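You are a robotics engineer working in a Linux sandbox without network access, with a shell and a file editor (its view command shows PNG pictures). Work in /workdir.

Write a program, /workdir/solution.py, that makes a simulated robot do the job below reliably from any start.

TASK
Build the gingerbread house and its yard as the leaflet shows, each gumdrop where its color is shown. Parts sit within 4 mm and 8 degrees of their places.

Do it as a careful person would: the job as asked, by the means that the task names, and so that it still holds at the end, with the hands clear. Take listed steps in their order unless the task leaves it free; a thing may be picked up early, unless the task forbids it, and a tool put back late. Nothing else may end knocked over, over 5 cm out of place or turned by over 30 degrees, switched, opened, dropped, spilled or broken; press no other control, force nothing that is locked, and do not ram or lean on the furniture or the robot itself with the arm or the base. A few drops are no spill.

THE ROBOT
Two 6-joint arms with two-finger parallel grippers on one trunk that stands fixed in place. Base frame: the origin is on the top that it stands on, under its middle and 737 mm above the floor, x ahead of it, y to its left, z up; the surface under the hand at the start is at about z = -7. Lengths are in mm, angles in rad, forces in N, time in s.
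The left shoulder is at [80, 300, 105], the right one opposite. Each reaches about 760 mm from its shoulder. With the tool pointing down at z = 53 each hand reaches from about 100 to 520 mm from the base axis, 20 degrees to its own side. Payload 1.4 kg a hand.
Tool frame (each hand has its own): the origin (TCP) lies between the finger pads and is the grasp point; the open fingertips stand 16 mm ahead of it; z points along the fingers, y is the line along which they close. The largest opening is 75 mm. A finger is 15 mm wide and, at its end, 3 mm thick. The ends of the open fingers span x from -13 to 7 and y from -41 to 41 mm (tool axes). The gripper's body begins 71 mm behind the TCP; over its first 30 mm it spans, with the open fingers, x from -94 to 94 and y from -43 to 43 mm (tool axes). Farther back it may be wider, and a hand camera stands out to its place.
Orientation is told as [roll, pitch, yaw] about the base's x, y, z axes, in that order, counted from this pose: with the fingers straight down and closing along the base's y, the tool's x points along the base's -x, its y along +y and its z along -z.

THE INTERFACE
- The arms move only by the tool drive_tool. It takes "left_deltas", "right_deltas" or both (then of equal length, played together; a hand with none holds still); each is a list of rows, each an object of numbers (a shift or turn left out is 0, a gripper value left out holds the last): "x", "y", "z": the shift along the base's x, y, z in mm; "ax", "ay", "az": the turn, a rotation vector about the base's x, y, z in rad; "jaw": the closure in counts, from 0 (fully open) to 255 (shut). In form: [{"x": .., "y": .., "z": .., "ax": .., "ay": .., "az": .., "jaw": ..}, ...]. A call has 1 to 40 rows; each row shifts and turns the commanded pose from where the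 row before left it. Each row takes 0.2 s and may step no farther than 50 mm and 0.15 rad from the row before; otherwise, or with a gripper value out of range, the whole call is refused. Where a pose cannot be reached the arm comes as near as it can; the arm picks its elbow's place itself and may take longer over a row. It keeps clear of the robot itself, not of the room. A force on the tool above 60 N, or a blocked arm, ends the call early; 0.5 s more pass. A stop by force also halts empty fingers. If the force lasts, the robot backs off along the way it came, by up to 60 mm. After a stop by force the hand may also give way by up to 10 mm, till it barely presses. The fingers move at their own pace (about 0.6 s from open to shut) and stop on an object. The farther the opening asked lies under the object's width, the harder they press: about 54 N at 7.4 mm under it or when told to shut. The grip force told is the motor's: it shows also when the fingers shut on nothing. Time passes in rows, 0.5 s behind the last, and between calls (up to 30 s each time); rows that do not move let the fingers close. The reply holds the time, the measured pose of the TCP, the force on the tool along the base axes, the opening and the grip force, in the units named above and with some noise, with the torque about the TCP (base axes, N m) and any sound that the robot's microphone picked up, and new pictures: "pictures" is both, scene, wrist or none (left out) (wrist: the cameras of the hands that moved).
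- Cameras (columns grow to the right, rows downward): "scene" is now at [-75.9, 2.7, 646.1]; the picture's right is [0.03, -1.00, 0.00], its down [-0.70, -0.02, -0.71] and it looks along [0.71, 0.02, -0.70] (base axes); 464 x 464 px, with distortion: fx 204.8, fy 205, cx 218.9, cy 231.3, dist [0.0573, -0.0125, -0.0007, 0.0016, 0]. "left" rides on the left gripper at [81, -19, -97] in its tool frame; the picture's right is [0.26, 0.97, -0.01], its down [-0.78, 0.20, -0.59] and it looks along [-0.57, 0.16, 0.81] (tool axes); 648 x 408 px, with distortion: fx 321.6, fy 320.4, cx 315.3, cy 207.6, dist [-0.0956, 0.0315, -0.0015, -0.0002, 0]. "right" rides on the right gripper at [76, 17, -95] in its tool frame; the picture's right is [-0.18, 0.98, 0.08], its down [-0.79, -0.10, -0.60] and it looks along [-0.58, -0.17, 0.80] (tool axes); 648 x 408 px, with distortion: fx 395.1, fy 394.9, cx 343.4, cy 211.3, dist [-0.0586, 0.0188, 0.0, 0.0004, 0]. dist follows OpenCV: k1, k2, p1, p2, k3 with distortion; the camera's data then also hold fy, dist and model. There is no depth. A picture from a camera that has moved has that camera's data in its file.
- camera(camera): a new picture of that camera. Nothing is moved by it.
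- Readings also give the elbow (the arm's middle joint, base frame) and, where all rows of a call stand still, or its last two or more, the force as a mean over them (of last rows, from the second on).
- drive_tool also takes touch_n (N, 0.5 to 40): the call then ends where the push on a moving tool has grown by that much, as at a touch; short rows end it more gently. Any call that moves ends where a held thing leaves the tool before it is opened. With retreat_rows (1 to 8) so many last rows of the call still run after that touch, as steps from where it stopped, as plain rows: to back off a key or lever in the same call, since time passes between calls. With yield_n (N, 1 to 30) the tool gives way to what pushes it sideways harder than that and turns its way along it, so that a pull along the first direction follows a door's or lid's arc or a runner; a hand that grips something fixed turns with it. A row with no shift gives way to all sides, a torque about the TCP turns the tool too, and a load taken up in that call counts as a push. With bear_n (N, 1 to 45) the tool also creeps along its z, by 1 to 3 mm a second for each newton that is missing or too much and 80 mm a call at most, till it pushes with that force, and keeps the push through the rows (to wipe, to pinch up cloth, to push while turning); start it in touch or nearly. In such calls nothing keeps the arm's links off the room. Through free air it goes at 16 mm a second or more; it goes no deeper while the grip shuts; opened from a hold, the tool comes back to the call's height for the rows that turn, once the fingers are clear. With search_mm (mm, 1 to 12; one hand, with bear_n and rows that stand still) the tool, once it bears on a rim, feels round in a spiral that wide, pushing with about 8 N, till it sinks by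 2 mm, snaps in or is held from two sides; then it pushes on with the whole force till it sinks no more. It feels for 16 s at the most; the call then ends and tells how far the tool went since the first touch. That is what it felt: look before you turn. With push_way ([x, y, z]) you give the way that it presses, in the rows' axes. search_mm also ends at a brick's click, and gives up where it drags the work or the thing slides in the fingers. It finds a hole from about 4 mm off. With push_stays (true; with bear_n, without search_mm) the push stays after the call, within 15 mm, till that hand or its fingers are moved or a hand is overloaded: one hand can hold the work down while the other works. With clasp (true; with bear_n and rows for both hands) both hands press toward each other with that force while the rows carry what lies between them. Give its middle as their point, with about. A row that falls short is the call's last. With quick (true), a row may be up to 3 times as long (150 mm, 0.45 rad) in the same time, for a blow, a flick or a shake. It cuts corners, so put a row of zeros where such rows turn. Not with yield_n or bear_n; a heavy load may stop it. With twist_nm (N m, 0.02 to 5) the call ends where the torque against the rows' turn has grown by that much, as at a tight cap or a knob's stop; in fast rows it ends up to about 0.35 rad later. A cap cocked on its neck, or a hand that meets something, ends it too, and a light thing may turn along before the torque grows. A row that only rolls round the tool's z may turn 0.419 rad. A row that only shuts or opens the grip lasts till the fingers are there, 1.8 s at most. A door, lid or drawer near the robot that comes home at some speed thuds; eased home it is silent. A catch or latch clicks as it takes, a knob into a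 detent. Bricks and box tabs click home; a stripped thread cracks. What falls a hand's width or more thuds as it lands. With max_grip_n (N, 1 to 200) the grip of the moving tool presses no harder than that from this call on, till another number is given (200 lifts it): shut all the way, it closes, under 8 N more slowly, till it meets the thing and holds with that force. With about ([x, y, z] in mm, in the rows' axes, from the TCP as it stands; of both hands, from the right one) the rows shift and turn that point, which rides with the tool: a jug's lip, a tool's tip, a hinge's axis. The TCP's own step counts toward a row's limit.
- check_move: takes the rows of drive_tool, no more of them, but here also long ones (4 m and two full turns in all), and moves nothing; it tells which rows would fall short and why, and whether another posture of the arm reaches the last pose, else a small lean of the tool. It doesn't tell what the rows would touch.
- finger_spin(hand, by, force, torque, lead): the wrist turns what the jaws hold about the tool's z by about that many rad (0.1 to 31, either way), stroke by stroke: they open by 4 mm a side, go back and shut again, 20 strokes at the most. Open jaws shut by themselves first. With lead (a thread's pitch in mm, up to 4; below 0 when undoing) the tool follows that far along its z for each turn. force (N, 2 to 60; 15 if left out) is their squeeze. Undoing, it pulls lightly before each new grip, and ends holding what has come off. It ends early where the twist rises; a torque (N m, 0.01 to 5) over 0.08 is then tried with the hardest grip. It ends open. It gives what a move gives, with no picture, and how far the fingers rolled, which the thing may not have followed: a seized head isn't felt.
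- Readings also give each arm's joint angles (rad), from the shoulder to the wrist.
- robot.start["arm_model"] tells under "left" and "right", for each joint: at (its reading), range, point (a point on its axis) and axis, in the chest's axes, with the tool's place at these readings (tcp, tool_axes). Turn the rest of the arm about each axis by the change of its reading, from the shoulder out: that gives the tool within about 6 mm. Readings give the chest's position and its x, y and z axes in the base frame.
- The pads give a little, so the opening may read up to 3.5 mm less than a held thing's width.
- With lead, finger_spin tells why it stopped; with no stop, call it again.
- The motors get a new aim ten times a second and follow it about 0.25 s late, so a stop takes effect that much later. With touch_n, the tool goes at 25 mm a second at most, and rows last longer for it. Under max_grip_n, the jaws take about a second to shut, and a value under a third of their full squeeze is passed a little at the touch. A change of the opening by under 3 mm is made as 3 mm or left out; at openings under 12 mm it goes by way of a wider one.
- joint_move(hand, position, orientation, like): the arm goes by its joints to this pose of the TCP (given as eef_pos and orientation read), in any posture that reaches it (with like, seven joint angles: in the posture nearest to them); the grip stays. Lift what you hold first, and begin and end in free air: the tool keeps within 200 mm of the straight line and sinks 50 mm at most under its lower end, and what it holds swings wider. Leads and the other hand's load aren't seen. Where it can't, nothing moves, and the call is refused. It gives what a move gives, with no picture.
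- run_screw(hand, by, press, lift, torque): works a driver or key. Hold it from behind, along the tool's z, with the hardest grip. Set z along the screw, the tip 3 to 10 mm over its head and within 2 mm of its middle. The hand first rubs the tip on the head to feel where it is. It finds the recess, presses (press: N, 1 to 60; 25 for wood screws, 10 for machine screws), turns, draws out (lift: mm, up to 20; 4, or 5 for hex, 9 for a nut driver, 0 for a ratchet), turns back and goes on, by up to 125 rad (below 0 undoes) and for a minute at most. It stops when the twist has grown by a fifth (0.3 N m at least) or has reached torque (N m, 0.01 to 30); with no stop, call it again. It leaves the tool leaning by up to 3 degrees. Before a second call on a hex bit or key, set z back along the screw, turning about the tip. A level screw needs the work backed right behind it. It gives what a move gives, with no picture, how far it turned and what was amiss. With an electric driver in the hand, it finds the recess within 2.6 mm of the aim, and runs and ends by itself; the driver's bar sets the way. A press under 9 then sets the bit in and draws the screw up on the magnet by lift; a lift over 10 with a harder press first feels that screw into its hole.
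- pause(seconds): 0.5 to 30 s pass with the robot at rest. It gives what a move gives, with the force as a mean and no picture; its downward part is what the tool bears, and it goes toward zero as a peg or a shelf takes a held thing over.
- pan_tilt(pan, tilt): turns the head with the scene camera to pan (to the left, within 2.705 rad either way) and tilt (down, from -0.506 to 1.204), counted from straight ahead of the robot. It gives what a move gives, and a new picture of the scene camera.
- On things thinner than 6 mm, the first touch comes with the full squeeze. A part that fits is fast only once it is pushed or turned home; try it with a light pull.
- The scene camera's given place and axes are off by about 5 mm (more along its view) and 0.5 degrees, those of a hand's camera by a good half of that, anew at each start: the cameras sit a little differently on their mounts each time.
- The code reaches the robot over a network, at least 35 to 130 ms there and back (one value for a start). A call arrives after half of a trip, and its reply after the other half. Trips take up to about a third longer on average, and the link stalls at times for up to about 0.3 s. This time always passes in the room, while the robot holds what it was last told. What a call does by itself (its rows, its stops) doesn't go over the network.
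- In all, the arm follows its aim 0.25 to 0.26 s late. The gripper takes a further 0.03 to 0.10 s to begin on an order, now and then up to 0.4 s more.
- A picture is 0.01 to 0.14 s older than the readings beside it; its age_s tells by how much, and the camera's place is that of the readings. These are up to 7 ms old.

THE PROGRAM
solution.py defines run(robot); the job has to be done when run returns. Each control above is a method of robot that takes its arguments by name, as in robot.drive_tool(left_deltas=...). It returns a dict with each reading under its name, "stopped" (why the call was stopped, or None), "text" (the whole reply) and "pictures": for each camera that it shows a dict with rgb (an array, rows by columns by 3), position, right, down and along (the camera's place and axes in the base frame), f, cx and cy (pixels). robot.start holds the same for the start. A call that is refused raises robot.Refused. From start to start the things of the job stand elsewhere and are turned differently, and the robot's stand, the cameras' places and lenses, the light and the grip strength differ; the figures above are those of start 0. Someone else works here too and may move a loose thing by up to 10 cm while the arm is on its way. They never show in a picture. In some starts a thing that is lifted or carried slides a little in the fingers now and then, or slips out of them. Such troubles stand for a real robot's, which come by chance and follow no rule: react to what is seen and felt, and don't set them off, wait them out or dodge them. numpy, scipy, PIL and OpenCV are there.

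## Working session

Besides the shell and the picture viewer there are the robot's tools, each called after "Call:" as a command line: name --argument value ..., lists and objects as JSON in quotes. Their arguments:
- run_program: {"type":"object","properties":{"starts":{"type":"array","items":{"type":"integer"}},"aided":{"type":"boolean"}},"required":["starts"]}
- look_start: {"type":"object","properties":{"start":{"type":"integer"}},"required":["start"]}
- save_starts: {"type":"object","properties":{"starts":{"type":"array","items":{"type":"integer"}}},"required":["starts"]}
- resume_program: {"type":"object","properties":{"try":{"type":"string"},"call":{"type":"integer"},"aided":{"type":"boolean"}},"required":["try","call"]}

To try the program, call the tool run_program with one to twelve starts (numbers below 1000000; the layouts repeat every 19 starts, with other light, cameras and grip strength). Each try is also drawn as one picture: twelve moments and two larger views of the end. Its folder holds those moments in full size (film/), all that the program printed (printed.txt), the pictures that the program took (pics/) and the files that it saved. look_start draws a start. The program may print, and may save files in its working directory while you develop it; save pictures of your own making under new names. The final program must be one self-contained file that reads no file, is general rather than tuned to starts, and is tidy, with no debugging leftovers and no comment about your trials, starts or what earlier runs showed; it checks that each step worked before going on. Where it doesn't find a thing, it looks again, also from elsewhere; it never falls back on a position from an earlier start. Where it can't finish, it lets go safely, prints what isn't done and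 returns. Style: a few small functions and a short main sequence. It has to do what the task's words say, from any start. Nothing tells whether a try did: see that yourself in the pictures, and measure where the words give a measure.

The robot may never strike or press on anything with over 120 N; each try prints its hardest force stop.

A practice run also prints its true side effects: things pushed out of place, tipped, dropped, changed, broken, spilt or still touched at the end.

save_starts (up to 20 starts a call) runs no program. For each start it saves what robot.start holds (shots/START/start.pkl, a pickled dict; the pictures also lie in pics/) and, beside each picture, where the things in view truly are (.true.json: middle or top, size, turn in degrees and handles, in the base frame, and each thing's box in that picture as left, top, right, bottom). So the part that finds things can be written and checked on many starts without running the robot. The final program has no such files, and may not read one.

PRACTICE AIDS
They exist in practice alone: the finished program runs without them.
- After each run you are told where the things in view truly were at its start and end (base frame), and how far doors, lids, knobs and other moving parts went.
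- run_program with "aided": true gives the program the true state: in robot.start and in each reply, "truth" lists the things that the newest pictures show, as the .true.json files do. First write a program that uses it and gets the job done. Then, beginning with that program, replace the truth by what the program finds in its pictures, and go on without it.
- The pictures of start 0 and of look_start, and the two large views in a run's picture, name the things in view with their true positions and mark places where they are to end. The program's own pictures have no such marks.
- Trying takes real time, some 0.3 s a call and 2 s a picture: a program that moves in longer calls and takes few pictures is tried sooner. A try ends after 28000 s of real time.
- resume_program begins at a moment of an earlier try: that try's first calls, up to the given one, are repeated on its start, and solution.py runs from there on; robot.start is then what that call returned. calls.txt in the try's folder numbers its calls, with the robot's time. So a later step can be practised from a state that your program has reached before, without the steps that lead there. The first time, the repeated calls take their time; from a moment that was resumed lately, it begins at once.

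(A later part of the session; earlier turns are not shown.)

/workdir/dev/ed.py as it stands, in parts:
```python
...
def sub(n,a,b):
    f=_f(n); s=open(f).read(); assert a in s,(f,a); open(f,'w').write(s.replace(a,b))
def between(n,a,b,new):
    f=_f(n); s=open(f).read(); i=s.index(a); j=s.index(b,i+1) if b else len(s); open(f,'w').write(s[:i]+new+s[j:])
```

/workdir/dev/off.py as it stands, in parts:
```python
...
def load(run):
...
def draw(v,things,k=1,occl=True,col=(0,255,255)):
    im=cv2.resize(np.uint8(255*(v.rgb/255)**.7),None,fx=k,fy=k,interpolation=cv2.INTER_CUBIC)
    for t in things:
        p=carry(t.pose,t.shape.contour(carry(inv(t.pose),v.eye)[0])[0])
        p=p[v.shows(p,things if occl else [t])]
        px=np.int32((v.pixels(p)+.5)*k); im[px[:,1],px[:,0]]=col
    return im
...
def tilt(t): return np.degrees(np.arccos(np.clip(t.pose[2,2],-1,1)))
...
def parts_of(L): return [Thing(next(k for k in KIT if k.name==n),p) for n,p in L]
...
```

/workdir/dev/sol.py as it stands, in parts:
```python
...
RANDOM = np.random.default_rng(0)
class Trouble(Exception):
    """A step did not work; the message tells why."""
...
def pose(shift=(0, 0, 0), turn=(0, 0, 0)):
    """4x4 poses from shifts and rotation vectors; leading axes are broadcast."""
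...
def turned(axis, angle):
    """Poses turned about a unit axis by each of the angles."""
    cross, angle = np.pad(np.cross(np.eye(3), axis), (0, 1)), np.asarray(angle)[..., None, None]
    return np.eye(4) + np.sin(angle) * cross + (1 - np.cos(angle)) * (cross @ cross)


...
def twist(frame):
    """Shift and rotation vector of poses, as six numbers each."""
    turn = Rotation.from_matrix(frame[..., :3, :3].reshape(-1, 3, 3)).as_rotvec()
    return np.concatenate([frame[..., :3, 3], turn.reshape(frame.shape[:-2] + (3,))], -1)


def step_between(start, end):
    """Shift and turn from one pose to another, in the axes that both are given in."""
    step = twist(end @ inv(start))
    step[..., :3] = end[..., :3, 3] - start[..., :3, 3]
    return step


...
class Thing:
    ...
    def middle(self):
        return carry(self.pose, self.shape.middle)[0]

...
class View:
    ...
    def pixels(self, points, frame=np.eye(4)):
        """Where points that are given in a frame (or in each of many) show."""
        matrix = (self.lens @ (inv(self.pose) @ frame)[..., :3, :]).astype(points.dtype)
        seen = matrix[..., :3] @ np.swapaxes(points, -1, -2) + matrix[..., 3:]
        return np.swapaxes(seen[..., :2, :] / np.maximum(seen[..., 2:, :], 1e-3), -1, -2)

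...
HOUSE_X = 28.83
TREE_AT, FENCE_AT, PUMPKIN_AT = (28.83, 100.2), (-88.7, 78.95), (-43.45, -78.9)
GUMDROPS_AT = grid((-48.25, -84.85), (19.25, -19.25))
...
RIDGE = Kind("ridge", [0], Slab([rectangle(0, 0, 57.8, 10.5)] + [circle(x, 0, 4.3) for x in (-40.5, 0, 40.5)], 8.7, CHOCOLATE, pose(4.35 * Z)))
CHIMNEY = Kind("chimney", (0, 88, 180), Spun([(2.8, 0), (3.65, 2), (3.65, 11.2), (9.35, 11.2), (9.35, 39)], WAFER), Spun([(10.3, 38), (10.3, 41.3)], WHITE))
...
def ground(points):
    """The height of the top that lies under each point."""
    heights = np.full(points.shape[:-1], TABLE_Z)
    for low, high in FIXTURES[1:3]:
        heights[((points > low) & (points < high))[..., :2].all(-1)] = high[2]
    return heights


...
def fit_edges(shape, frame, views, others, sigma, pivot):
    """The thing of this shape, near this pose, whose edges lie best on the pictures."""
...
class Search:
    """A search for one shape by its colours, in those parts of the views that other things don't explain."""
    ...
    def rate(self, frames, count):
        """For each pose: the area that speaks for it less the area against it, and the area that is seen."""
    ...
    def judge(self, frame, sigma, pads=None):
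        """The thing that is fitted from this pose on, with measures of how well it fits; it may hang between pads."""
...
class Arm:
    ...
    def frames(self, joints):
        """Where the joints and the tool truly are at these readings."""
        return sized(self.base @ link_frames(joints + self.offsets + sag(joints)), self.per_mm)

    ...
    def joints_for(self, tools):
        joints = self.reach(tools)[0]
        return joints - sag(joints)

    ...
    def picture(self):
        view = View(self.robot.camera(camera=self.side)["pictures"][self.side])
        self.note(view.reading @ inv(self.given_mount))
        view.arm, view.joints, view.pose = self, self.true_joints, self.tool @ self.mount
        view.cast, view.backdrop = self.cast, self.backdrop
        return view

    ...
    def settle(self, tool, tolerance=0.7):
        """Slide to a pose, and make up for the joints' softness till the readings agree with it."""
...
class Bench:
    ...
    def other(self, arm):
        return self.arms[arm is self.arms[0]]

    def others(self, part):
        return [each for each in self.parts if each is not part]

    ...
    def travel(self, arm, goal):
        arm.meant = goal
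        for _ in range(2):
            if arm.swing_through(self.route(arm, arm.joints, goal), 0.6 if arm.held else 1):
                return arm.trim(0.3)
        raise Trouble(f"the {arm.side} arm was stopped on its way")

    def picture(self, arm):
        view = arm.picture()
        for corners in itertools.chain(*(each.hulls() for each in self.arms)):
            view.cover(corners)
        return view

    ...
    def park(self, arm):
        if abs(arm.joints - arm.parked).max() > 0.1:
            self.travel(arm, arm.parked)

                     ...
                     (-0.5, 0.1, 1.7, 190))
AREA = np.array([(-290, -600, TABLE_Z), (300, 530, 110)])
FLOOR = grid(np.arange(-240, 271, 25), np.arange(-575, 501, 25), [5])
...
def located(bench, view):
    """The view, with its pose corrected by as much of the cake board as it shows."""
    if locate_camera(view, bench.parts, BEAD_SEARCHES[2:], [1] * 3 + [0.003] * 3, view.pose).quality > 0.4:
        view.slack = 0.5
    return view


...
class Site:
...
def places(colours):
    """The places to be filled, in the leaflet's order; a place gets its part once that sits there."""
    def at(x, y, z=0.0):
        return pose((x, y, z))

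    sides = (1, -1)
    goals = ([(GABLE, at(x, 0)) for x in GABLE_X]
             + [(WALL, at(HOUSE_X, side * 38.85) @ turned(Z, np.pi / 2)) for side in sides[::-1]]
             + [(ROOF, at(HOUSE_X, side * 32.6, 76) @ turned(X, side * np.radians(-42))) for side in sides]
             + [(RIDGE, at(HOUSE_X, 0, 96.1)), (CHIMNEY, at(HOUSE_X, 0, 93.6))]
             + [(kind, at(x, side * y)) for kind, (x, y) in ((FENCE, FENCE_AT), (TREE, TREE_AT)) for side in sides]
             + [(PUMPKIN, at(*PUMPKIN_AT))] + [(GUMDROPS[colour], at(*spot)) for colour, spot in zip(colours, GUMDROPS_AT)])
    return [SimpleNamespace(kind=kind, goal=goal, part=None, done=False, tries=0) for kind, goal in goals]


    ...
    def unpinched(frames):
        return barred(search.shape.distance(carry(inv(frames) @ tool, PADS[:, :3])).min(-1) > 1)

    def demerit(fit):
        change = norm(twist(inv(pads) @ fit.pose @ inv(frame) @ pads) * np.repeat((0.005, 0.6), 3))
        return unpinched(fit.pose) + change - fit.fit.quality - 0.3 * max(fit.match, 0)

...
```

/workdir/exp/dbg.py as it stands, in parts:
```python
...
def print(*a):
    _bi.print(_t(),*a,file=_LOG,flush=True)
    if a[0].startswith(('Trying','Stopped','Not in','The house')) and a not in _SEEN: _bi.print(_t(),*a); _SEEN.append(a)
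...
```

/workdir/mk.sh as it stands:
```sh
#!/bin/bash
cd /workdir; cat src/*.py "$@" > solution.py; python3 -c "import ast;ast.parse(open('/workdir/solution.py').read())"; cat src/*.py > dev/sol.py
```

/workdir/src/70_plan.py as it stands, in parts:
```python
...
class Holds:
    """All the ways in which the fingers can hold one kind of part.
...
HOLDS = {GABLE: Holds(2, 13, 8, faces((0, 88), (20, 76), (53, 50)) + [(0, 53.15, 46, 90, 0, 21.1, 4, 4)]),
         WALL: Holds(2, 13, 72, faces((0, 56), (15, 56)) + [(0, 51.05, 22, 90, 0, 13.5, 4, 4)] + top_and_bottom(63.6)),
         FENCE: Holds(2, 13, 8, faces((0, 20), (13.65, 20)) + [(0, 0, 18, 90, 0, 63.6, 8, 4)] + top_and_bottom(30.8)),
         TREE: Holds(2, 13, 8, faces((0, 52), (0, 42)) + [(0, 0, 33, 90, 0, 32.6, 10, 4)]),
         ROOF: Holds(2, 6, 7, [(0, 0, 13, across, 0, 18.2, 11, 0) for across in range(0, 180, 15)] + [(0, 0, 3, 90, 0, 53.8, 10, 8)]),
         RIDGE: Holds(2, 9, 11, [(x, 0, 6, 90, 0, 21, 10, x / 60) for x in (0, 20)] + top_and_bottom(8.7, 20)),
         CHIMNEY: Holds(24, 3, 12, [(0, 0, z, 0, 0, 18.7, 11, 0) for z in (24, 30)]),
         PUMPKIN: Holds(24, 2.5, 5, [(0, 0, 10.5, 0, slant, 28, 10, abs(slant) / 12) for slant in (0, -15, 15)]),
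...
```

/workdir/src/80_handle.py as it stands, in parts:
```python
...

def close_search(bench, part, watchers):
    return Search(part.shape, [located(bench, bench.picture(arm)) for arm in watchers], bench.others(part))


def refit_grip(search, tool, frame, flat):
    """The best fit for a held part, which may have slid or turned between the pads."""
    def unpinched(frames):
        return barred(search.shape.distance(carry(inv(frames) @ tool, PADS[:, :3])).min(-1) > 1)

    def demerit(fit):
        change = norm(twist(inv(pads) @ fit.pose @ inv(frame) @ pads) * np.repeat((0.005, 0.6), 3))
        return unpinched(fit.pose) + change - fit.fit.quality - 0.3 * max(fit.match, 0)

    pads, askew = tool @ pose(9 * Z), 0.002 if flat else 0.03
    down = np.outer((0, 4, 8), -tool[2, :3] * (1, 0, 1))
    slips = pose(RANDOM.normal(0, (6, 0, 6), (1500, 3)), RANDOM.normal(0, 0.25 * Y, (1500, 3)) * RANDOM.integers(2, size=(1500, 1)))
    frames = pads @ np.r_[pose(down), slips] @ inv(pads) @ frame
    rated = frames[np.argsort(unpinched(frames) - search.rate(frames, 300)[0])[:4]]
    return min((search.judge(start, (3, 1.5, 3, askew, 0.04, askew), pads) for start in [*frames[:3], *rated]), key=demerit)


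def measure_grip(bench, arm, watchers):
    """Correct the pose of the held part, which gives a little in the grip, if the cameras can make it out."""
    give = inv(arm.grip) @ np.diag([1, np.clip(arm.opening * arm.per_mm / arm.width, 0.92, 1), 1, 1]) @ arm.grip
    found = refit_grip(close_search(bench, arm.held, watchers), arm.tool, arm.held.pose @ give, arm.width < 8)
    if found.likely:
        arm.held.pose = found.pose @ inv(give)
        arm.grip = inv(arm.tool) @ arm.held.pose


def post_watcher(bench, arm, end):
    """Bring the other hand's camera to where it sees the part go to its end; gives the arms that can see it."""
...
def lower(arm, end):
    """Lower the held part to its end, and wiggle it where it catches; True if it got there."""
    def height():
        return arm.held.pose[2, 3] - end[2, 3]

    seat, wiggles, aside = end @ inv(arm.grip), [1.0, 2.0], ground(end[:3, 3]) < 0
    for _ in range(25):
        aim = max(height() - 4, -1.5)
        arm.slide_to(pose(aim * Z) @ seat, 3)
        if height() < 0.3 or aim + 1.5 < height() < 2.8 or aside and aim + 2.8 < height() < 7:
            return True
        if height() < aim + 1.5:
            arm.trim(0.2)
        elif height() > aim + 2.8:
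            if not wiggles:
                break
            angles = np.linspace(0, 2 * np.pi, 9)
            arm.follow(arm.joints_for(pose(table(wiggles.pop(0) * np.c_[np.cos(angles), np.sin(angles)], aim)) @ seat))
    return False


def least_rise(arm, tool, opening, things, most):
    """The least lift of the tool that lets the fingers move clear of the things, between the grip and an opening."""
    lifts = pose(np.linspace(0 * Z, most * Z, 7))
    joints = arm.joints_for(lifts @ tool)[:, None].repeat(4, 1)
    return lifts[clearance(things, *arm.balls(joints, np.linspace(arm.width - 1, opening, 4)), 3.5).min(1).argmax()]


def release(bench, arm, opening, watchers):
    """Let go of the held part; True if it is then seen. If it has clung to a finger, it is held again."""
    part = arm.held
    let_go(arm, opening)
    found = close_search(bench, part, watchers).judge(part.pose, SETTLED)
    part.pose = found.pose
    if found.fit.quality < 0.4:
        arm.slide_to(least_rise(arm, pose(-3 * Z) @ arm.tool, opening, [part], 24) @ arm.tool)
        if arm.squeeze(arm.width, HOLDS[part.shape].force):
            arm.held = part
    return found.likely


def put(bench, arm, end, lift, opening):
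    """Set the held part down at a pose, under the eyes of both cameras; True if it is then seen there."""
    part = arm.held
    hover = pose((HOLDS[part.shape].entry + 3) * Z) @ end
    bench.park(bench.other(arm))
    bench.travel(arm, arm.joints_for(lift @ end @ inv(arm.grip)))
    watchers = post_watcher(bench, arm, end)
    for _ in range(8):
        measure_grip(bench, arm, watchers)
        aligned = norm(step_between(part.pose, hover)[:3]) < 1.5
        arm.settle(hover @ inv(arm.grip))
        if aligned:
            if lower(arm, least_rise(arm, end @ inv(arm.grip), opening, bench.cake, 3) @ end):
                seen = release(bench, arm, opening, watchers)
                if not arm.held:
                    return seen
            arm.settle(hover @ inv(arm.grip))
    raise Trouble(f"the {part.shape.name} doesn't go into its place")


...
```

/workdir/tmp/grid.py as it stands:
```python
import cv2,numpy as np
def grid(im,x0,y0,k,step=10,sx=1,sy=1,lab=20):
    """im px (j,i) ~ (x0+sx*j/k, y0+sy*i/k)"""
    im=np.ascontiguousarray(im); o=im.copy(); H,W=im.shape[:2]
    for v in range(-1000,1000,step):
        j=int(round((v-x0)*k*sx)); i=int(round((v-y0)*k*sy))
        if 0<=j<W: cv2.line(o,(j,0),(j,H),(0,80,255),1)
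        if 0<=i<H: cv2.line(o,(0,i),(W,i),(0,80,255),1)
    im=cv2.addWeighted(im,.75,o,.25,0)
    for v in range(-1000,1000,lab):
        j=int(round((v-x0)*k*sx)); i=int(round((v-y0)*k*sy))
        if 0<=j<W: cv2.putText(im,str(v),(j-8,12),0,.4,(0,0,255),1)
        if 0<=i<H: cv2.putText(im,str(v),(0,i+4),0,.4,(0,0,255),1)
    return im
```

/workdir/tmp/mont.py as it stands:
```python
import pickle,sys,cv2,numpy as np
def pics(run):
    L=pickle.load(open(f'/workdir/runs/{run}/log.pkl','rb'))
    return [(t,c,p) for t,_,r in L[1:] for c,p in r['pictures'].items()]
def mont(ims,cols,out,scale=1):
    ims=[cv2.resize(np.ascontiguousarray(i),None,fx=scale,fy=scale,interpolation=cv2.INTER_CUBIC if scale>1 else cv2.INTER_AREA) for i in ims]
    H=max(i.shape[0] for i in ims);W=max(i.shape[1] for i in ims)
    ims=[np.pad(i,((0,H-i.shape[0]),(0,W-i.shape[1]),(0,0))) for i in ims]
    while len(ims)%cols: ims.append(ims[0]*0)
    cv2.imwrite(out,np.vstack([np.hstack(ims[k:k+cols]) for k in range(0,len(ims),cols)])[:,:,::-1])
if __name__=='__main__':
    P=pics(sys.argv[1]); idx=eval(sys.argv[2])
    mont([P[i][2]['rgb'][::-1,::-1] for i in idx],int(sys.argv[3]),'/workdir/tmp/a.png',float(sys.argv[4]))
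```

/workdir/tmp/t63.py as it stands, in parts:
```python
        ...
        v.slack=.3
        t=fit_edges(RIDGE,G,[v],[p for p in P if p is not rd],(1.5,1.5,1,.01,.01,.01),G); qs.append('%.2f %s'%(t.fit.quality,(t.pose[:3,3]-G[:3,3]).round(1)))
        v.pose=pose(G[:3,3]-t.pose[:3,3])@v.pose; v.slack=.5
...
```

```bash
cd /workdir && export OMP_NUM_THREADS=1; PYTHONPATH=dev python3 - <<'E'
from ed import *
sub('30','''TREE_AT, FENCE_AT, PUMPKIN_AT = (28.83, 100.2), (-88.7, 78.95), (-43.45, -78.9)''','''RIDGE_AT = np.array([HOUSE_X, 0, 96.1])
TREE_AT, FENCE_AT, PUMPKIN_AT = (HOUSE_X, 100.2), (-88.7, 78.95), (-43.45, -78.9)''')
sub('75','(RIDGE, at(HOUSE_X, 0, 96.1))','(RIDGE, pose(RIDGE_AT))')
sub('70','CHIMNEY: Holds(24, 3, 12,','CHIMNEY: Holds(24, 3, 13,')
sub('80','''def close_search(bench, part, watchers):
    return Search(part.shape, [located(bench, bench.picture(arm)) for arm in watchers], bench.others(part))
''','''def close_search(bench, part, watchers):
    """A search for a part in new pictures. The chimney's place is reckoned from the ridge, wherever that lies."""
    views = [located(bench, bench.picture(arm)) for arm in watchers]
    for view, ridge in itertools.product(views, bench.parts):
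        if part.shape is CHIMNEY and ridge.shape is RIDGE and norm(ridge.middle - part.middle) < 60:
            seen = fit_edges(RIDGE, ridge.pose, [view], bench.others(ridge), (4, 4, 2.5, 0.01, 0.01, 0.01), ridge.pose)
            if seen.fit.quality > 0.35:
                view.pose, view.slack = pose(RIDGE_AT - seen.pose[:3, 3]) @ view.pose, 0.5
    return Search(part.shape, views, bench.others(part))
''')
sub('80','''    frames = pads @ np.r_[pose(down), slips] @ inv(pads) @ frame
''','''    frames = pads @ np.r_[pose(down), turned(Y, (-0.35, -0.17, 0.17, 0.35)), slips] @ inv(pads) @ frame
''')
sub('80','[*frames[:3], *rated]','[*frames[:7], *rated]')
sub('80','''    if found.likely:
        arm.held.pose = found.pose @ inv(give)''','''    if found.likely or found.fit.quality > 0.28:
        arm.held.pose = found.pose @ inv(give)''')
sub('80','''    """Lower the held part to its end, and wiggle it where it catches; True if it got there."""''','''    """Lower the held part to its end, and wiggle a firmly held one where it catches; True if it got there."""''')
sub('80','''    seat, wiggles, aside = end @ inv(arm.grip), [1.0, 2.0], ground(end[:3, 3]) < 0
    for _ in range(25):''','''    seat, aside = end @ inv(arm.grip), ground(end[:3, 3]) < 0
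    wiggles = [1.0, 2.0] if HOLDS[arm.held.shape].force > 5 else []
    for _ in range(40):''')
between('80','''    part = arm.held
    hover = pose(''','''    raise Trouble(f"the {part.shape.name} doesn't go into its place")''','''    part, misses = arm.held, 0
    bench.park(bench.other(arm))
    bench.travel(arm, arm.joints_for(lift @ end @ inv(arm.grip)))
    watchers = post_watcher(bench, arm, end)
    for _ in range(12):
        aim = pose(min(misses, 1) * turned(Z, 2.4 * misses)[:3, 0]) @ end
        hover = pose((HOLDS[part.shape].entry + 3) * Z) @ aim
        measure_grip(bench, arm, watchers)
        aligned = norm(step_between(part.pose, hover)[:3]) < 1.5
        arm.settle(hover @ inv(arm.grip))
        if aligned:
            if lower(arm, least_rise(arm, aim @ inv(arm.grip), opening, bench.cake, 3) @ aim):
                seen = release(bench, arm, opening, watchers)
                if not arm.held:
                    return seen
            arm.settle(hover @ inv(arm.grip))
            misses += 1
''')
E
cat dev/ed.py; grep -n "def put" -A26 src/80_handle.py; ./mk.sh exp/dbg.py; sed -i 's/        v.slack=.3\n//; s/(1.5,1.5,1,.01,.01,.01)/(4,4,2.5,.01,.01,.01)/; /^        v.slack=.3$/d' tmp/t63.py; python3 tmp/t63.py | cut -c1-150
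```

```text
import glob
def _f(n): return n if '/' in n else glob.glob(f'/workdir/src/{n}*')[0]
def sub(n,a,b):
    f=_f(n); s=open(f).read(); assert a in s,(f,a); open(f,'w').write(s.replace(a,b))
def between(n,a,b,new):
    f=_f(n); s=open(f).read(); i=s.index(a); j=s.index(b,i+1) if b else len(s); open(f,'w').write(s[:i]+new+s[j:])
134:def put(bench, arm, end, lift, opening):
135-    """Set the held part down at a pose, under the eyes of both cameras; True if it is then seen there."""
136-    part, misses = arm.held, 0
137-    bench.park(bench.other(arm))
138-    bench.travel(arm, arm.joints_for(lift @ end @ inv(arm.grip)))
139-    watchers = post_watcher(bench, arm, end)
140-    for _ in range(12):
141-        aim = pose(min(misses, 1) * turned(Z, 2.4 * misses)[:3, 0]) @ end
142-        hover = pose((HOLDS[part.shape].entry + 3) * Z) @ aim
143-        measure_grip(bench, arm, watchers)
144-        aligned = norm(step_between(part.pose, hover)[:3]) < 1.5
145-        arm.settle(hover @ inv(arm.grip))
146-        if aligned:
147-            if lower(arm, least_rise(arm, aim @ inv(arm.grip), opening, bench.cake, 3) @ aim):
148-                seen = release(bench, arm, opening, watchers)
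149-                if not arm.held:
150-                    return seen
151-            arm.settle(hover @ inv(arm.grip))
152-            misses += 1
153-    raise Trouble(f"the {part.shape.name} doesn't go into its place")
154-
155-
156-def set_aside(bench, arm):
157-    """Set the held part down on a free spot, just as it is held."""
158-    part = arm.held
159-    bench.park(bench.other(arm))
160-    for stage in stages(bench, part) @ grounded(part.shape, part.pose):
036_start1 426 [0] old [ 0.2 -0.4 12.6] new [-0.4 -0.2 11.5] q0.41 m0.22 true [-1.  1.] 1 0.60 [1.3 0.2 0.4] 0.62 [ 1.  -0.4 -0.4]
036_start2 467 [0] old [ 0.3  0.1 12.6] new [-0.1  0.5 11.8] q0.35 m-0.27 true [-1.  0.] 0 0.58 [1.1 0.  0.2] 0.60 [-0.3 -0.9  0.4]
036_start3 430 [0] old [ 0.4 -0.3 11.9] new [ 0.  -1.1 11.6] q0.60 m0.06 true [ 0. -1.] 1 0.64 [0.3 0.7 0.6] 0.67 [-0.6  0.6  1. ]
036_start5 599 [0] old [ 0.  -0.7 12.6] new [-1.  -1.2 12.6] q0.48 m0.11 true [ 0. -1.] 0 0.61 [1.  0.4 0.2] 0.51 [-0.5 -0.3 -0.6]
036_start7 452 [2] old [ 0.2 -0.3 14.5] new [ 0.3 -1.4 15.3] q0.37 m-0.36 true [ 1. -1.] 0 0.60 [-1.4  0.5  0.5] 0.46 [-1.7  1.9 -0.2]
036_start7 467 [2] old [-0.7 -1.7 13.8] new [ 0.5 -1.7 13. ] q0.25 m-0.39 true [ 1. -2.] 3 0.61 [-1.2  0.6  0.6] 0.47 [-1.8  1.8 -0.3]
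036_start7 484 [2] old [ 0.9 -0.7  9.4] new [ 1.9 -0.3  9.7] q0.25 m-0.40 true [-1. -1.] 10 0.62 [-1.5 -0.9  0.2] 0.47 [-2.1  0.6 -0.2]
036_start7 500 [2] old [-0.3 -0.9 12.6] new [ 0.1 -1.3  8.4] q0.19 m-0.39 true [-3. -3.] 20 0.59 [-1.6 -1.6  0.1] 0.49 [-2.2  0.2 -0.2]
036_start7 1087 [0] old [ 0.5 -0.5 12. ] new [-0.3 -0.8 11.7] q0.35 m0.00 true [-1. -1.] 2 0.77 [ 1.3 -0.1  0.3] 0.67 [1.2 0.5 0.9]
036_start53 444 [2] old [-0.4 -0.1 12.4] new [-0.2 -1.7 11.9] q0.46 m0.04 true [ 1. -1.] 1 0.69 [-0.4  1.7  0.6] 0.62 [-1.5  0.8 -0.1]
036_start53 456 [0] old [-0.1 -0.9 12.4] new [ 0.2 -2.6 11.7] q0.46 m0.02 true [ 2. -2.] 0 0.69 [-0.1  2.1  0.3] 0.62 [-1.4  0.8  0. ]
034_start1 440 [2] old [-0.2  0.2 12.7] new [-0.3  0.6 12.6] q0.45 m0.27 true [1. 2.] 1 0.59 [ 0.4 -0.3 -0.1] 0.64 [ 0.2 -2.1  0.4]
034_start1 454 [0] old [-0.5 -0.1 11.8] new [-0.5  0.1 11.5] q0.45 m0.25 true [1. 1.] 1 0.59 [ 0.5  0.1 -0.3] 0.63 [ 0.1 -1.9  0.4]
034_start2 443 [0] old [-0.2  0.3 12.3] new [-1.2  0.2 12. ] q0.38 m0.01 true [-1.  0.] 2 0.56 [1.2 0.1 0.2] 0.58 [ 0.2 -0.  -0.2]
034_start3 409 [0] old [ 0.   0.1 12.7] new [ 0.3 -0.5 12.8] q0.51 m0.03 true [0. 0.] 2 0.60 [-0.6  0.4  0.3] 0.80 [-0.3 -0.3 -0.8]
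034_start4 442 [0] old [-0.3 -0.5 11.9] new [ 0.4 -1.5 11.9] q0.44 m0.06 true [ 1. -1.] 0 0.65 [-1.1  0.9  0.3] 0.64 [-1.   0.5 -0.9]
034_start9 456 [0] old [-0.  -0.7 11.9] new [-0.3 -1.3 11.7] q0.36 m0.19 true [ 0. -1.] 1 0.60 [ 0.8  1.3 -0.3] 0.75 [ 0.4 -0.6 -0.7]
034_start53 439 [0] old [ 0.3 -0.6 12.5] new [ 0.6 -0.8 12.6] q0.57 m-0.06 true [ 1. -1.] 1 0.66 [-0.5  0.1  0.1] 0.76 [-0.3 -0.6 -1. ]
032_start0 424 [0] old [-0.1  0.2 12.3] new [-0.3  1.  12.2] q0.40 m-0.39 true [0. 1.] 1 0.49 [ 1.1 -0.2 -0.7] 0.66 [ 0.4 -1.2  0.3]
032_start45 423 [0] old [-0.3  0.1 12.4] new [-0.3  0.2 11.9] q0.43 m0.21 true [1. 1.] 1 0.61 [0.2 0.  0.3] 0.70 [-0.3 -1.8  0.1]
032_start53 417 [2] old [-0.1  0.  12.5] new [-0.   0.1 12. ] q0.43 m0.01 true [1. 1.] 0 0.65 [ 0.  -0.   0.5] 0.58 [-1.   0.7  0.1]
032_start53 431 [0] old [ 0.4 -0.4 12.4] new [ 0.4 -0.8 12.2] q0.44 m0.04 true [2. 0.] 0 0.67 [-0.   0.4  0.2] 0.59 [-0.8  1.  -0.1]
031_start50 421 [0] old [-0.2  0.1 11.7] new [ 0.3 -0.3 11.8] q0.46 m-0.18 true [ 1. -1.] 2 0.61 [-0.3  1.1 -0.9] 0.69 [-0.3  0.3  0. ]
031_start6 395 [0] old [-0.1 -0.2 11.2] new [-0.1 -0.4 11.4] q0.50 m0.01 true [0. 0.] 1 0.80 [-0.1  0.4 -0. ] 0.68 [-0.4  0.5  0.2]
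031_start43 440 [0] old [-0.1  0.3 12.4] new [-0.1  0.4 12.7] q0.46 m-0.01 true [0. 0.] 0 0.57 [-0.3 -0.3  0.2] 0.69 [-0.1 -0.2 -0.7]
031_start53 462 [2] old [ 0.4  0.5 12.8] new [ 1.  -1.3 12.2] q0.56 m0.04 true [ 1. -1.] 1 0.69 [-0.3  2.4 -0. ] 0.55 [-1.1  1.8  0.7]
031_start53 481 [1] old [-0.5 -0.8 12.3] new [-0.1 -2.6 11.9] q0.53 m0.04 true [ 0. -3.] 2 0.69 [ 0.   2.4 -0.1] 0.62 [-0.9  2.   0.7]
030_start22 395 [0] old [6.7 1.6 9.6] new [ 3.5  1.4 12.4] q0.34 m-0.04 true [4. 0.] 3 0.58 [-0.4  1.   0.1] 0.57 [ 3.5 -0.6 -0.6]
030_start22 431 [2] old [-0.7  0.1 12.3] new [ 0.1  0.1 11.2] q0.47 m0.10 true [-7.  1.] 1 0.50 [-0.9 -0.1  1.2] 0.49 [-0.9 -0.1  0.9]
030_start22 447 [2] old [-0.2 -0.1 12.3] new [-1.6  0.4 11.3] q0.46 m0.11 true [-2.  1.] 1 0.62 [ 2.3 -0.8  1. ] 0.63 [2.2 0.3 0.3]
030_start43 424 [0] old [ 0.1  0.  12.1] new [-0.4 -0.3 12.3] q0.40 m0.00 true [0. 0.] 1 0.68 [-1.5  0.4  1.6] 0.53 [ 1.   0.3 -0.4]
030_start48 399 [0] old [ 0.5  0.6 11.4] new [-0.6 -0.1 11.2] q0.42 m0.10 true [-1.  0.] 1 0.50 [0.8 0.6 0.6] 0.60 [ 1.5  0.  -0.6]
```

```bash
cd /workdir && export OMP_NUM_THREADS=1; cat > tmp/t64.py <<'E'
import sys; sys.path[:0]=['dev','tmp']
from off import *
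C=pickle.load(open('tmp/c1.pkl','rb')); ims=[]
for c in C:
    if c['run']!='036_start7' or c['call'] not in (467,484,500): continue
    P=parts_of(c['parts']); ch=next(p for p in P if p.shape is CHIMNEY); O=[p for p in P if p is not ch]
    tool=c['views'][0].pose@inv(c['views'][0].mount); pads=tool@pose(9*Z); s=Search(CHIMNEY,c['views'],O); R=[]
    for k in range(120):
        t=RANDOM.normal(0,(2,0,2,.1,.25,.1)); f=s.judge(pads@pose(t[:3],t[3:])@inv(pads)@ch.pose,(3,1.5,3,.05,.05,.05),pads); R.append(f)
    for f in sorted(R,key=lambda f:-f.fit.quality)[:3]: print(c['call'],'q%.2f m%.2f'%(f.fit.quality,f.match),twist(inv(pads)@f.pose@inv(ch.pose)@pads),tilt(f))
    f=max(R,key=lambda f:f.fit.quality)
    for v in c['views']:
        p=v.pixels(f.middle[None])[0]; ims.append(cv2.getRectSubPix(draw(v,[f],2),(240,300),tuple(map(float,p*2))))
cv2.imwrite('tmp/a.png',np.hstack(ims)[...,::-1])
E
python3 tmp/t64.py
```

```text
467 q0.37 m-0.36 [ 1.15 -0.08 -3.42 -0.01  0.04 -0.04] 2.2008765399257846
467 q0.37 m-0.36 [ 1.25  0.21 -3.01  0.02  0.03 -0.04] 2.294332395652349
467 q0.37 m-0.37 [ 0.61  0.4  -2.83 -0.    0.06 -0.13] 4.404515468100481
484 q0.39 m-0.35 [ 1.9   0.1  -3.92  0.05  0.19  0.03] 10.906792150792757
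484 q0.38 m-0.35 [ 1.69  0.29 -3.7   0.05  0.21 -0.  ] 12.227228016199165
484 q0.37 m-0.35 [ 1.24 -0.09 -3.37 -0.1   0.21 -0.3 ] 11.969759513217028
500 q0.36 m-0.34 [ 1.25 -0.49 -0.99  0.06  0.38  0.06] 22.059015716212482
500 q0.35 m-0.39 [ 0.7  -1.42 -0.96 -0.12  0.48 -0.08] 28.116401875035997
500 q0.34 m-0.34 [ 1.79  0.17 -1.7   0.12  0.37  0.11] 21.528177479524476
```

```bash
cd /workdir && export OMP_NUM_THREADS=1; PYTHONPATH=dev python3 - <<'E'
from ed import *
between('80','''    pads, askew = tool @ pose(9 * Z)''','''def measure_grip''','''    def fits(starts):
        return [search.judge(start, (3, 1.5, 3, askew, 0.04, askew), pads) for start in starts]

    def slipped(shift, count):
        turns = RANDOM.normal(0, 0.25 * Y, (count, 3)) * RANDOM.integers(2, size=(count, 1))
        return pads @ pose(RANDOM.normal(0, (shift, 0, shift), (count, 3)), turns) @ inv(pads) @ frame

    pads, askew = tool @ pose(9 * Z), 0.002 if flat else 0.03
    frames = np.r_[pads @ pose(np.outer((0, 4, 8), -tool[2, :3] * (1, 0, 1))) @ inv(pads) @ frame, slipped(6, 1500)]
    rated = frames[np.argsort(unpinched(frames) - search.rate(frames, 300)[0])[:4]]
    best = min(fits([*frames[:3], *rated]), key=demerit)
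    return best if best.fit.quality > 0.42 else min([best, *fits(slipped(2, 50))], key=demerit)


''')
E
./mk.sh exp/dbg.py; python3 tmp/t63.py | cut -c1-110 | awk '{print}' | head -12; ls tmp/*.sh; cat tmp/bm.sh
```

```text
036_start1 426 [0] old [ 0.2 -0.4 12.6] new [-1.4 -1.  12.6] q0.42 m0.26 true [-1.  1.] 1 0.60 [1.3 0.2 0.4] 0
036_start2 467 [0] old [ 0.3  0.1 12.6] new [-0.2  0.5 11.8] q0.37 m-0.26 true [-1.  0.] 0 0.58 [1.1 0.  0.2] 
036_start3 430 [0] old [ 0.4 -0.3 11.9] new [ 0.  -1.1 11.6] q0.60 m0.06 true [ 0. -1.] 1 0.64 [0.3 0.7 0.6] 0
036_start5 599 [0] old [ 0.  -0.7 12.6] new [-1.  -1.2 12.6] q0.48 m0.11 true [ 0. -1.] 0 0.61 [1.  0.4 0.2] 0
036_start7 452 [2] old [ 0.2 -0.3 14.5] new [-0.  -1.6 15.7] q0.38 m-0.37 true [ 1. -1.] 0 0.60 [-1.4  0.5  0.
036_start7 467 [2] old [-0.7 -1.7 13.8] new [-1.  -3.  14.6] q0.34 m-0.36 true [ 1. -2.] 3 0.61 [-1.2  0.6  0.
036_start7 484 [2] old [ 0.9 -0.7  9.4] new [-4.5 -5.2 16.8] q0.39 m-0.33 true [-1. -1.] 10 0.62 [-1.5 -0.9  0
036_start7 500 [2] old [-0.3 -0.9 12.6] new [-2.2 -3.7 11.1] q0.23 m-0.41 true [-3. -3.] 20 0.59 [-1.6 -1.6  0
036_start7 1087 [0] old [ 0.5 -0.5 12. ] new [-0.7 -0.8 11.5] q0.39 m0.00 true [-1. -1.] 2 0.77 [ 1.3 -0.1  0.
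036_start53 444 [2] old [-0.4 -0.1 12.4] new [-0.2 -1.7 11.9] q0.46 m0.04 true [ 1. -1.] 1 0.69 [-0.4  1.7  0.
036_start53 456 [0] old [-0.1 -0.9 12.4] new [ 0.2 -2.6 11.7] q0.46 m0.02 true [ 2. -2.] 0 0.69 [-0.1  2.1  0.
034_start1 440 [2] old [-0.2  0.2 12.7] new [-0.3  0.6 12.6] q0.45 m0.27 true [1. 2.] 1 0.59 [ 0.4 -0.3 -0.1] 
tmp/bm.sh
tmp/lg.sh
tmp/ly.sh
tmp/pl.sh
export OMP_NUM_THREADS=1; python3 tmp/ref.py 1 015_start{39,40,42,43} 016_start{45,48,49,50,51} 018_start56 > tmp/o1 2>&1 & python3 tmp/ref.py 1 016_start{52,53,54,56} 013_start{0,22,6,9,36,8} > tmp/o2 2>&1; wait; cat tmp/o1 tmp/o2 | cut -c5-250
```

```bash
cd /workdir && export OMP_NUM_THREADS=1; PYTHONPATH=dev python3 - <<'E'
from ed import *
sub('80','''    return best if best.fit.quality > 0.42 else min([best, *fits(slipped(2, 50))], key=demerit)
''','''    rivals = fits(slipped(2, 50)) if best.fit.quality < 0.42 else []
    return min([best, *rivals], key=lambda fit: demerit(fit) - 0.04 * (fit is best))
''')
sub('65','(300, 530, 110)','(300, 530, 125)')
E
./mk.sh exp/dbg.py; python3 tmp/t63.py | cut -c1-110 | head -8
```

```text
036_start1 426 [0] old [ 0.2 -0.4 12.6] new [-0.4 -0.2 11.5] q0.41 m0.22 true [-1.  1.] 1 0.60 [1.3 0.2 0.4] 0
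036_start2 467 [0] old [ 0.3  0.1 12.6] new [-0.1  0.5 11.8] q0.35 m-0.27 true [-1.  0.] 0 0.58 [1.1 0.  0.2] 
036_start3 430 [0] old [ 0.4 -0.3 11.9] new [ 0.  -1.1 11.6] q0.60 m0.06 true [ 0. -1.] 1 0.64 [0.3 0.7 0.6] 0
036_start5 599 [0] old [ 0.  -0.7 12.6] new [-1.  -1.2 12.6] q0.48 m0.11 true [ 0. -1.] 0 0.61 [1.  0.4 0.2] 0
036_start7 452 [2] old [ 0.2 -0.3 14.5] new [ 0.3 -1.4 15.3] q0.37 m-0.36 true [ 1. -1.] 0 0.60 [-1.4  0.5  0.
036_start7 467 [2] old [-0.7 -1.7 13.8] new [-1.  -3.  14.6] q0.34 m-0.36 true [ 1. -2.] 3 0.61 [-1.2  0.6  0.
036_start7 484 [2] old [ 0.9 -0.7  9.4] new [ 1.9 -0.3  9.7] q0.25 m-0.40 true [-1. -1.] 10 0.62 [-1.5 -0.9  0
036_start7 500 [2] old [-0.3 -0.9 12.6] new [ 0.1 -1.3  8.4] q0.19 m-0.39 true [-3. -3.] 20 0.59 [-1.6 -1.6  0
```

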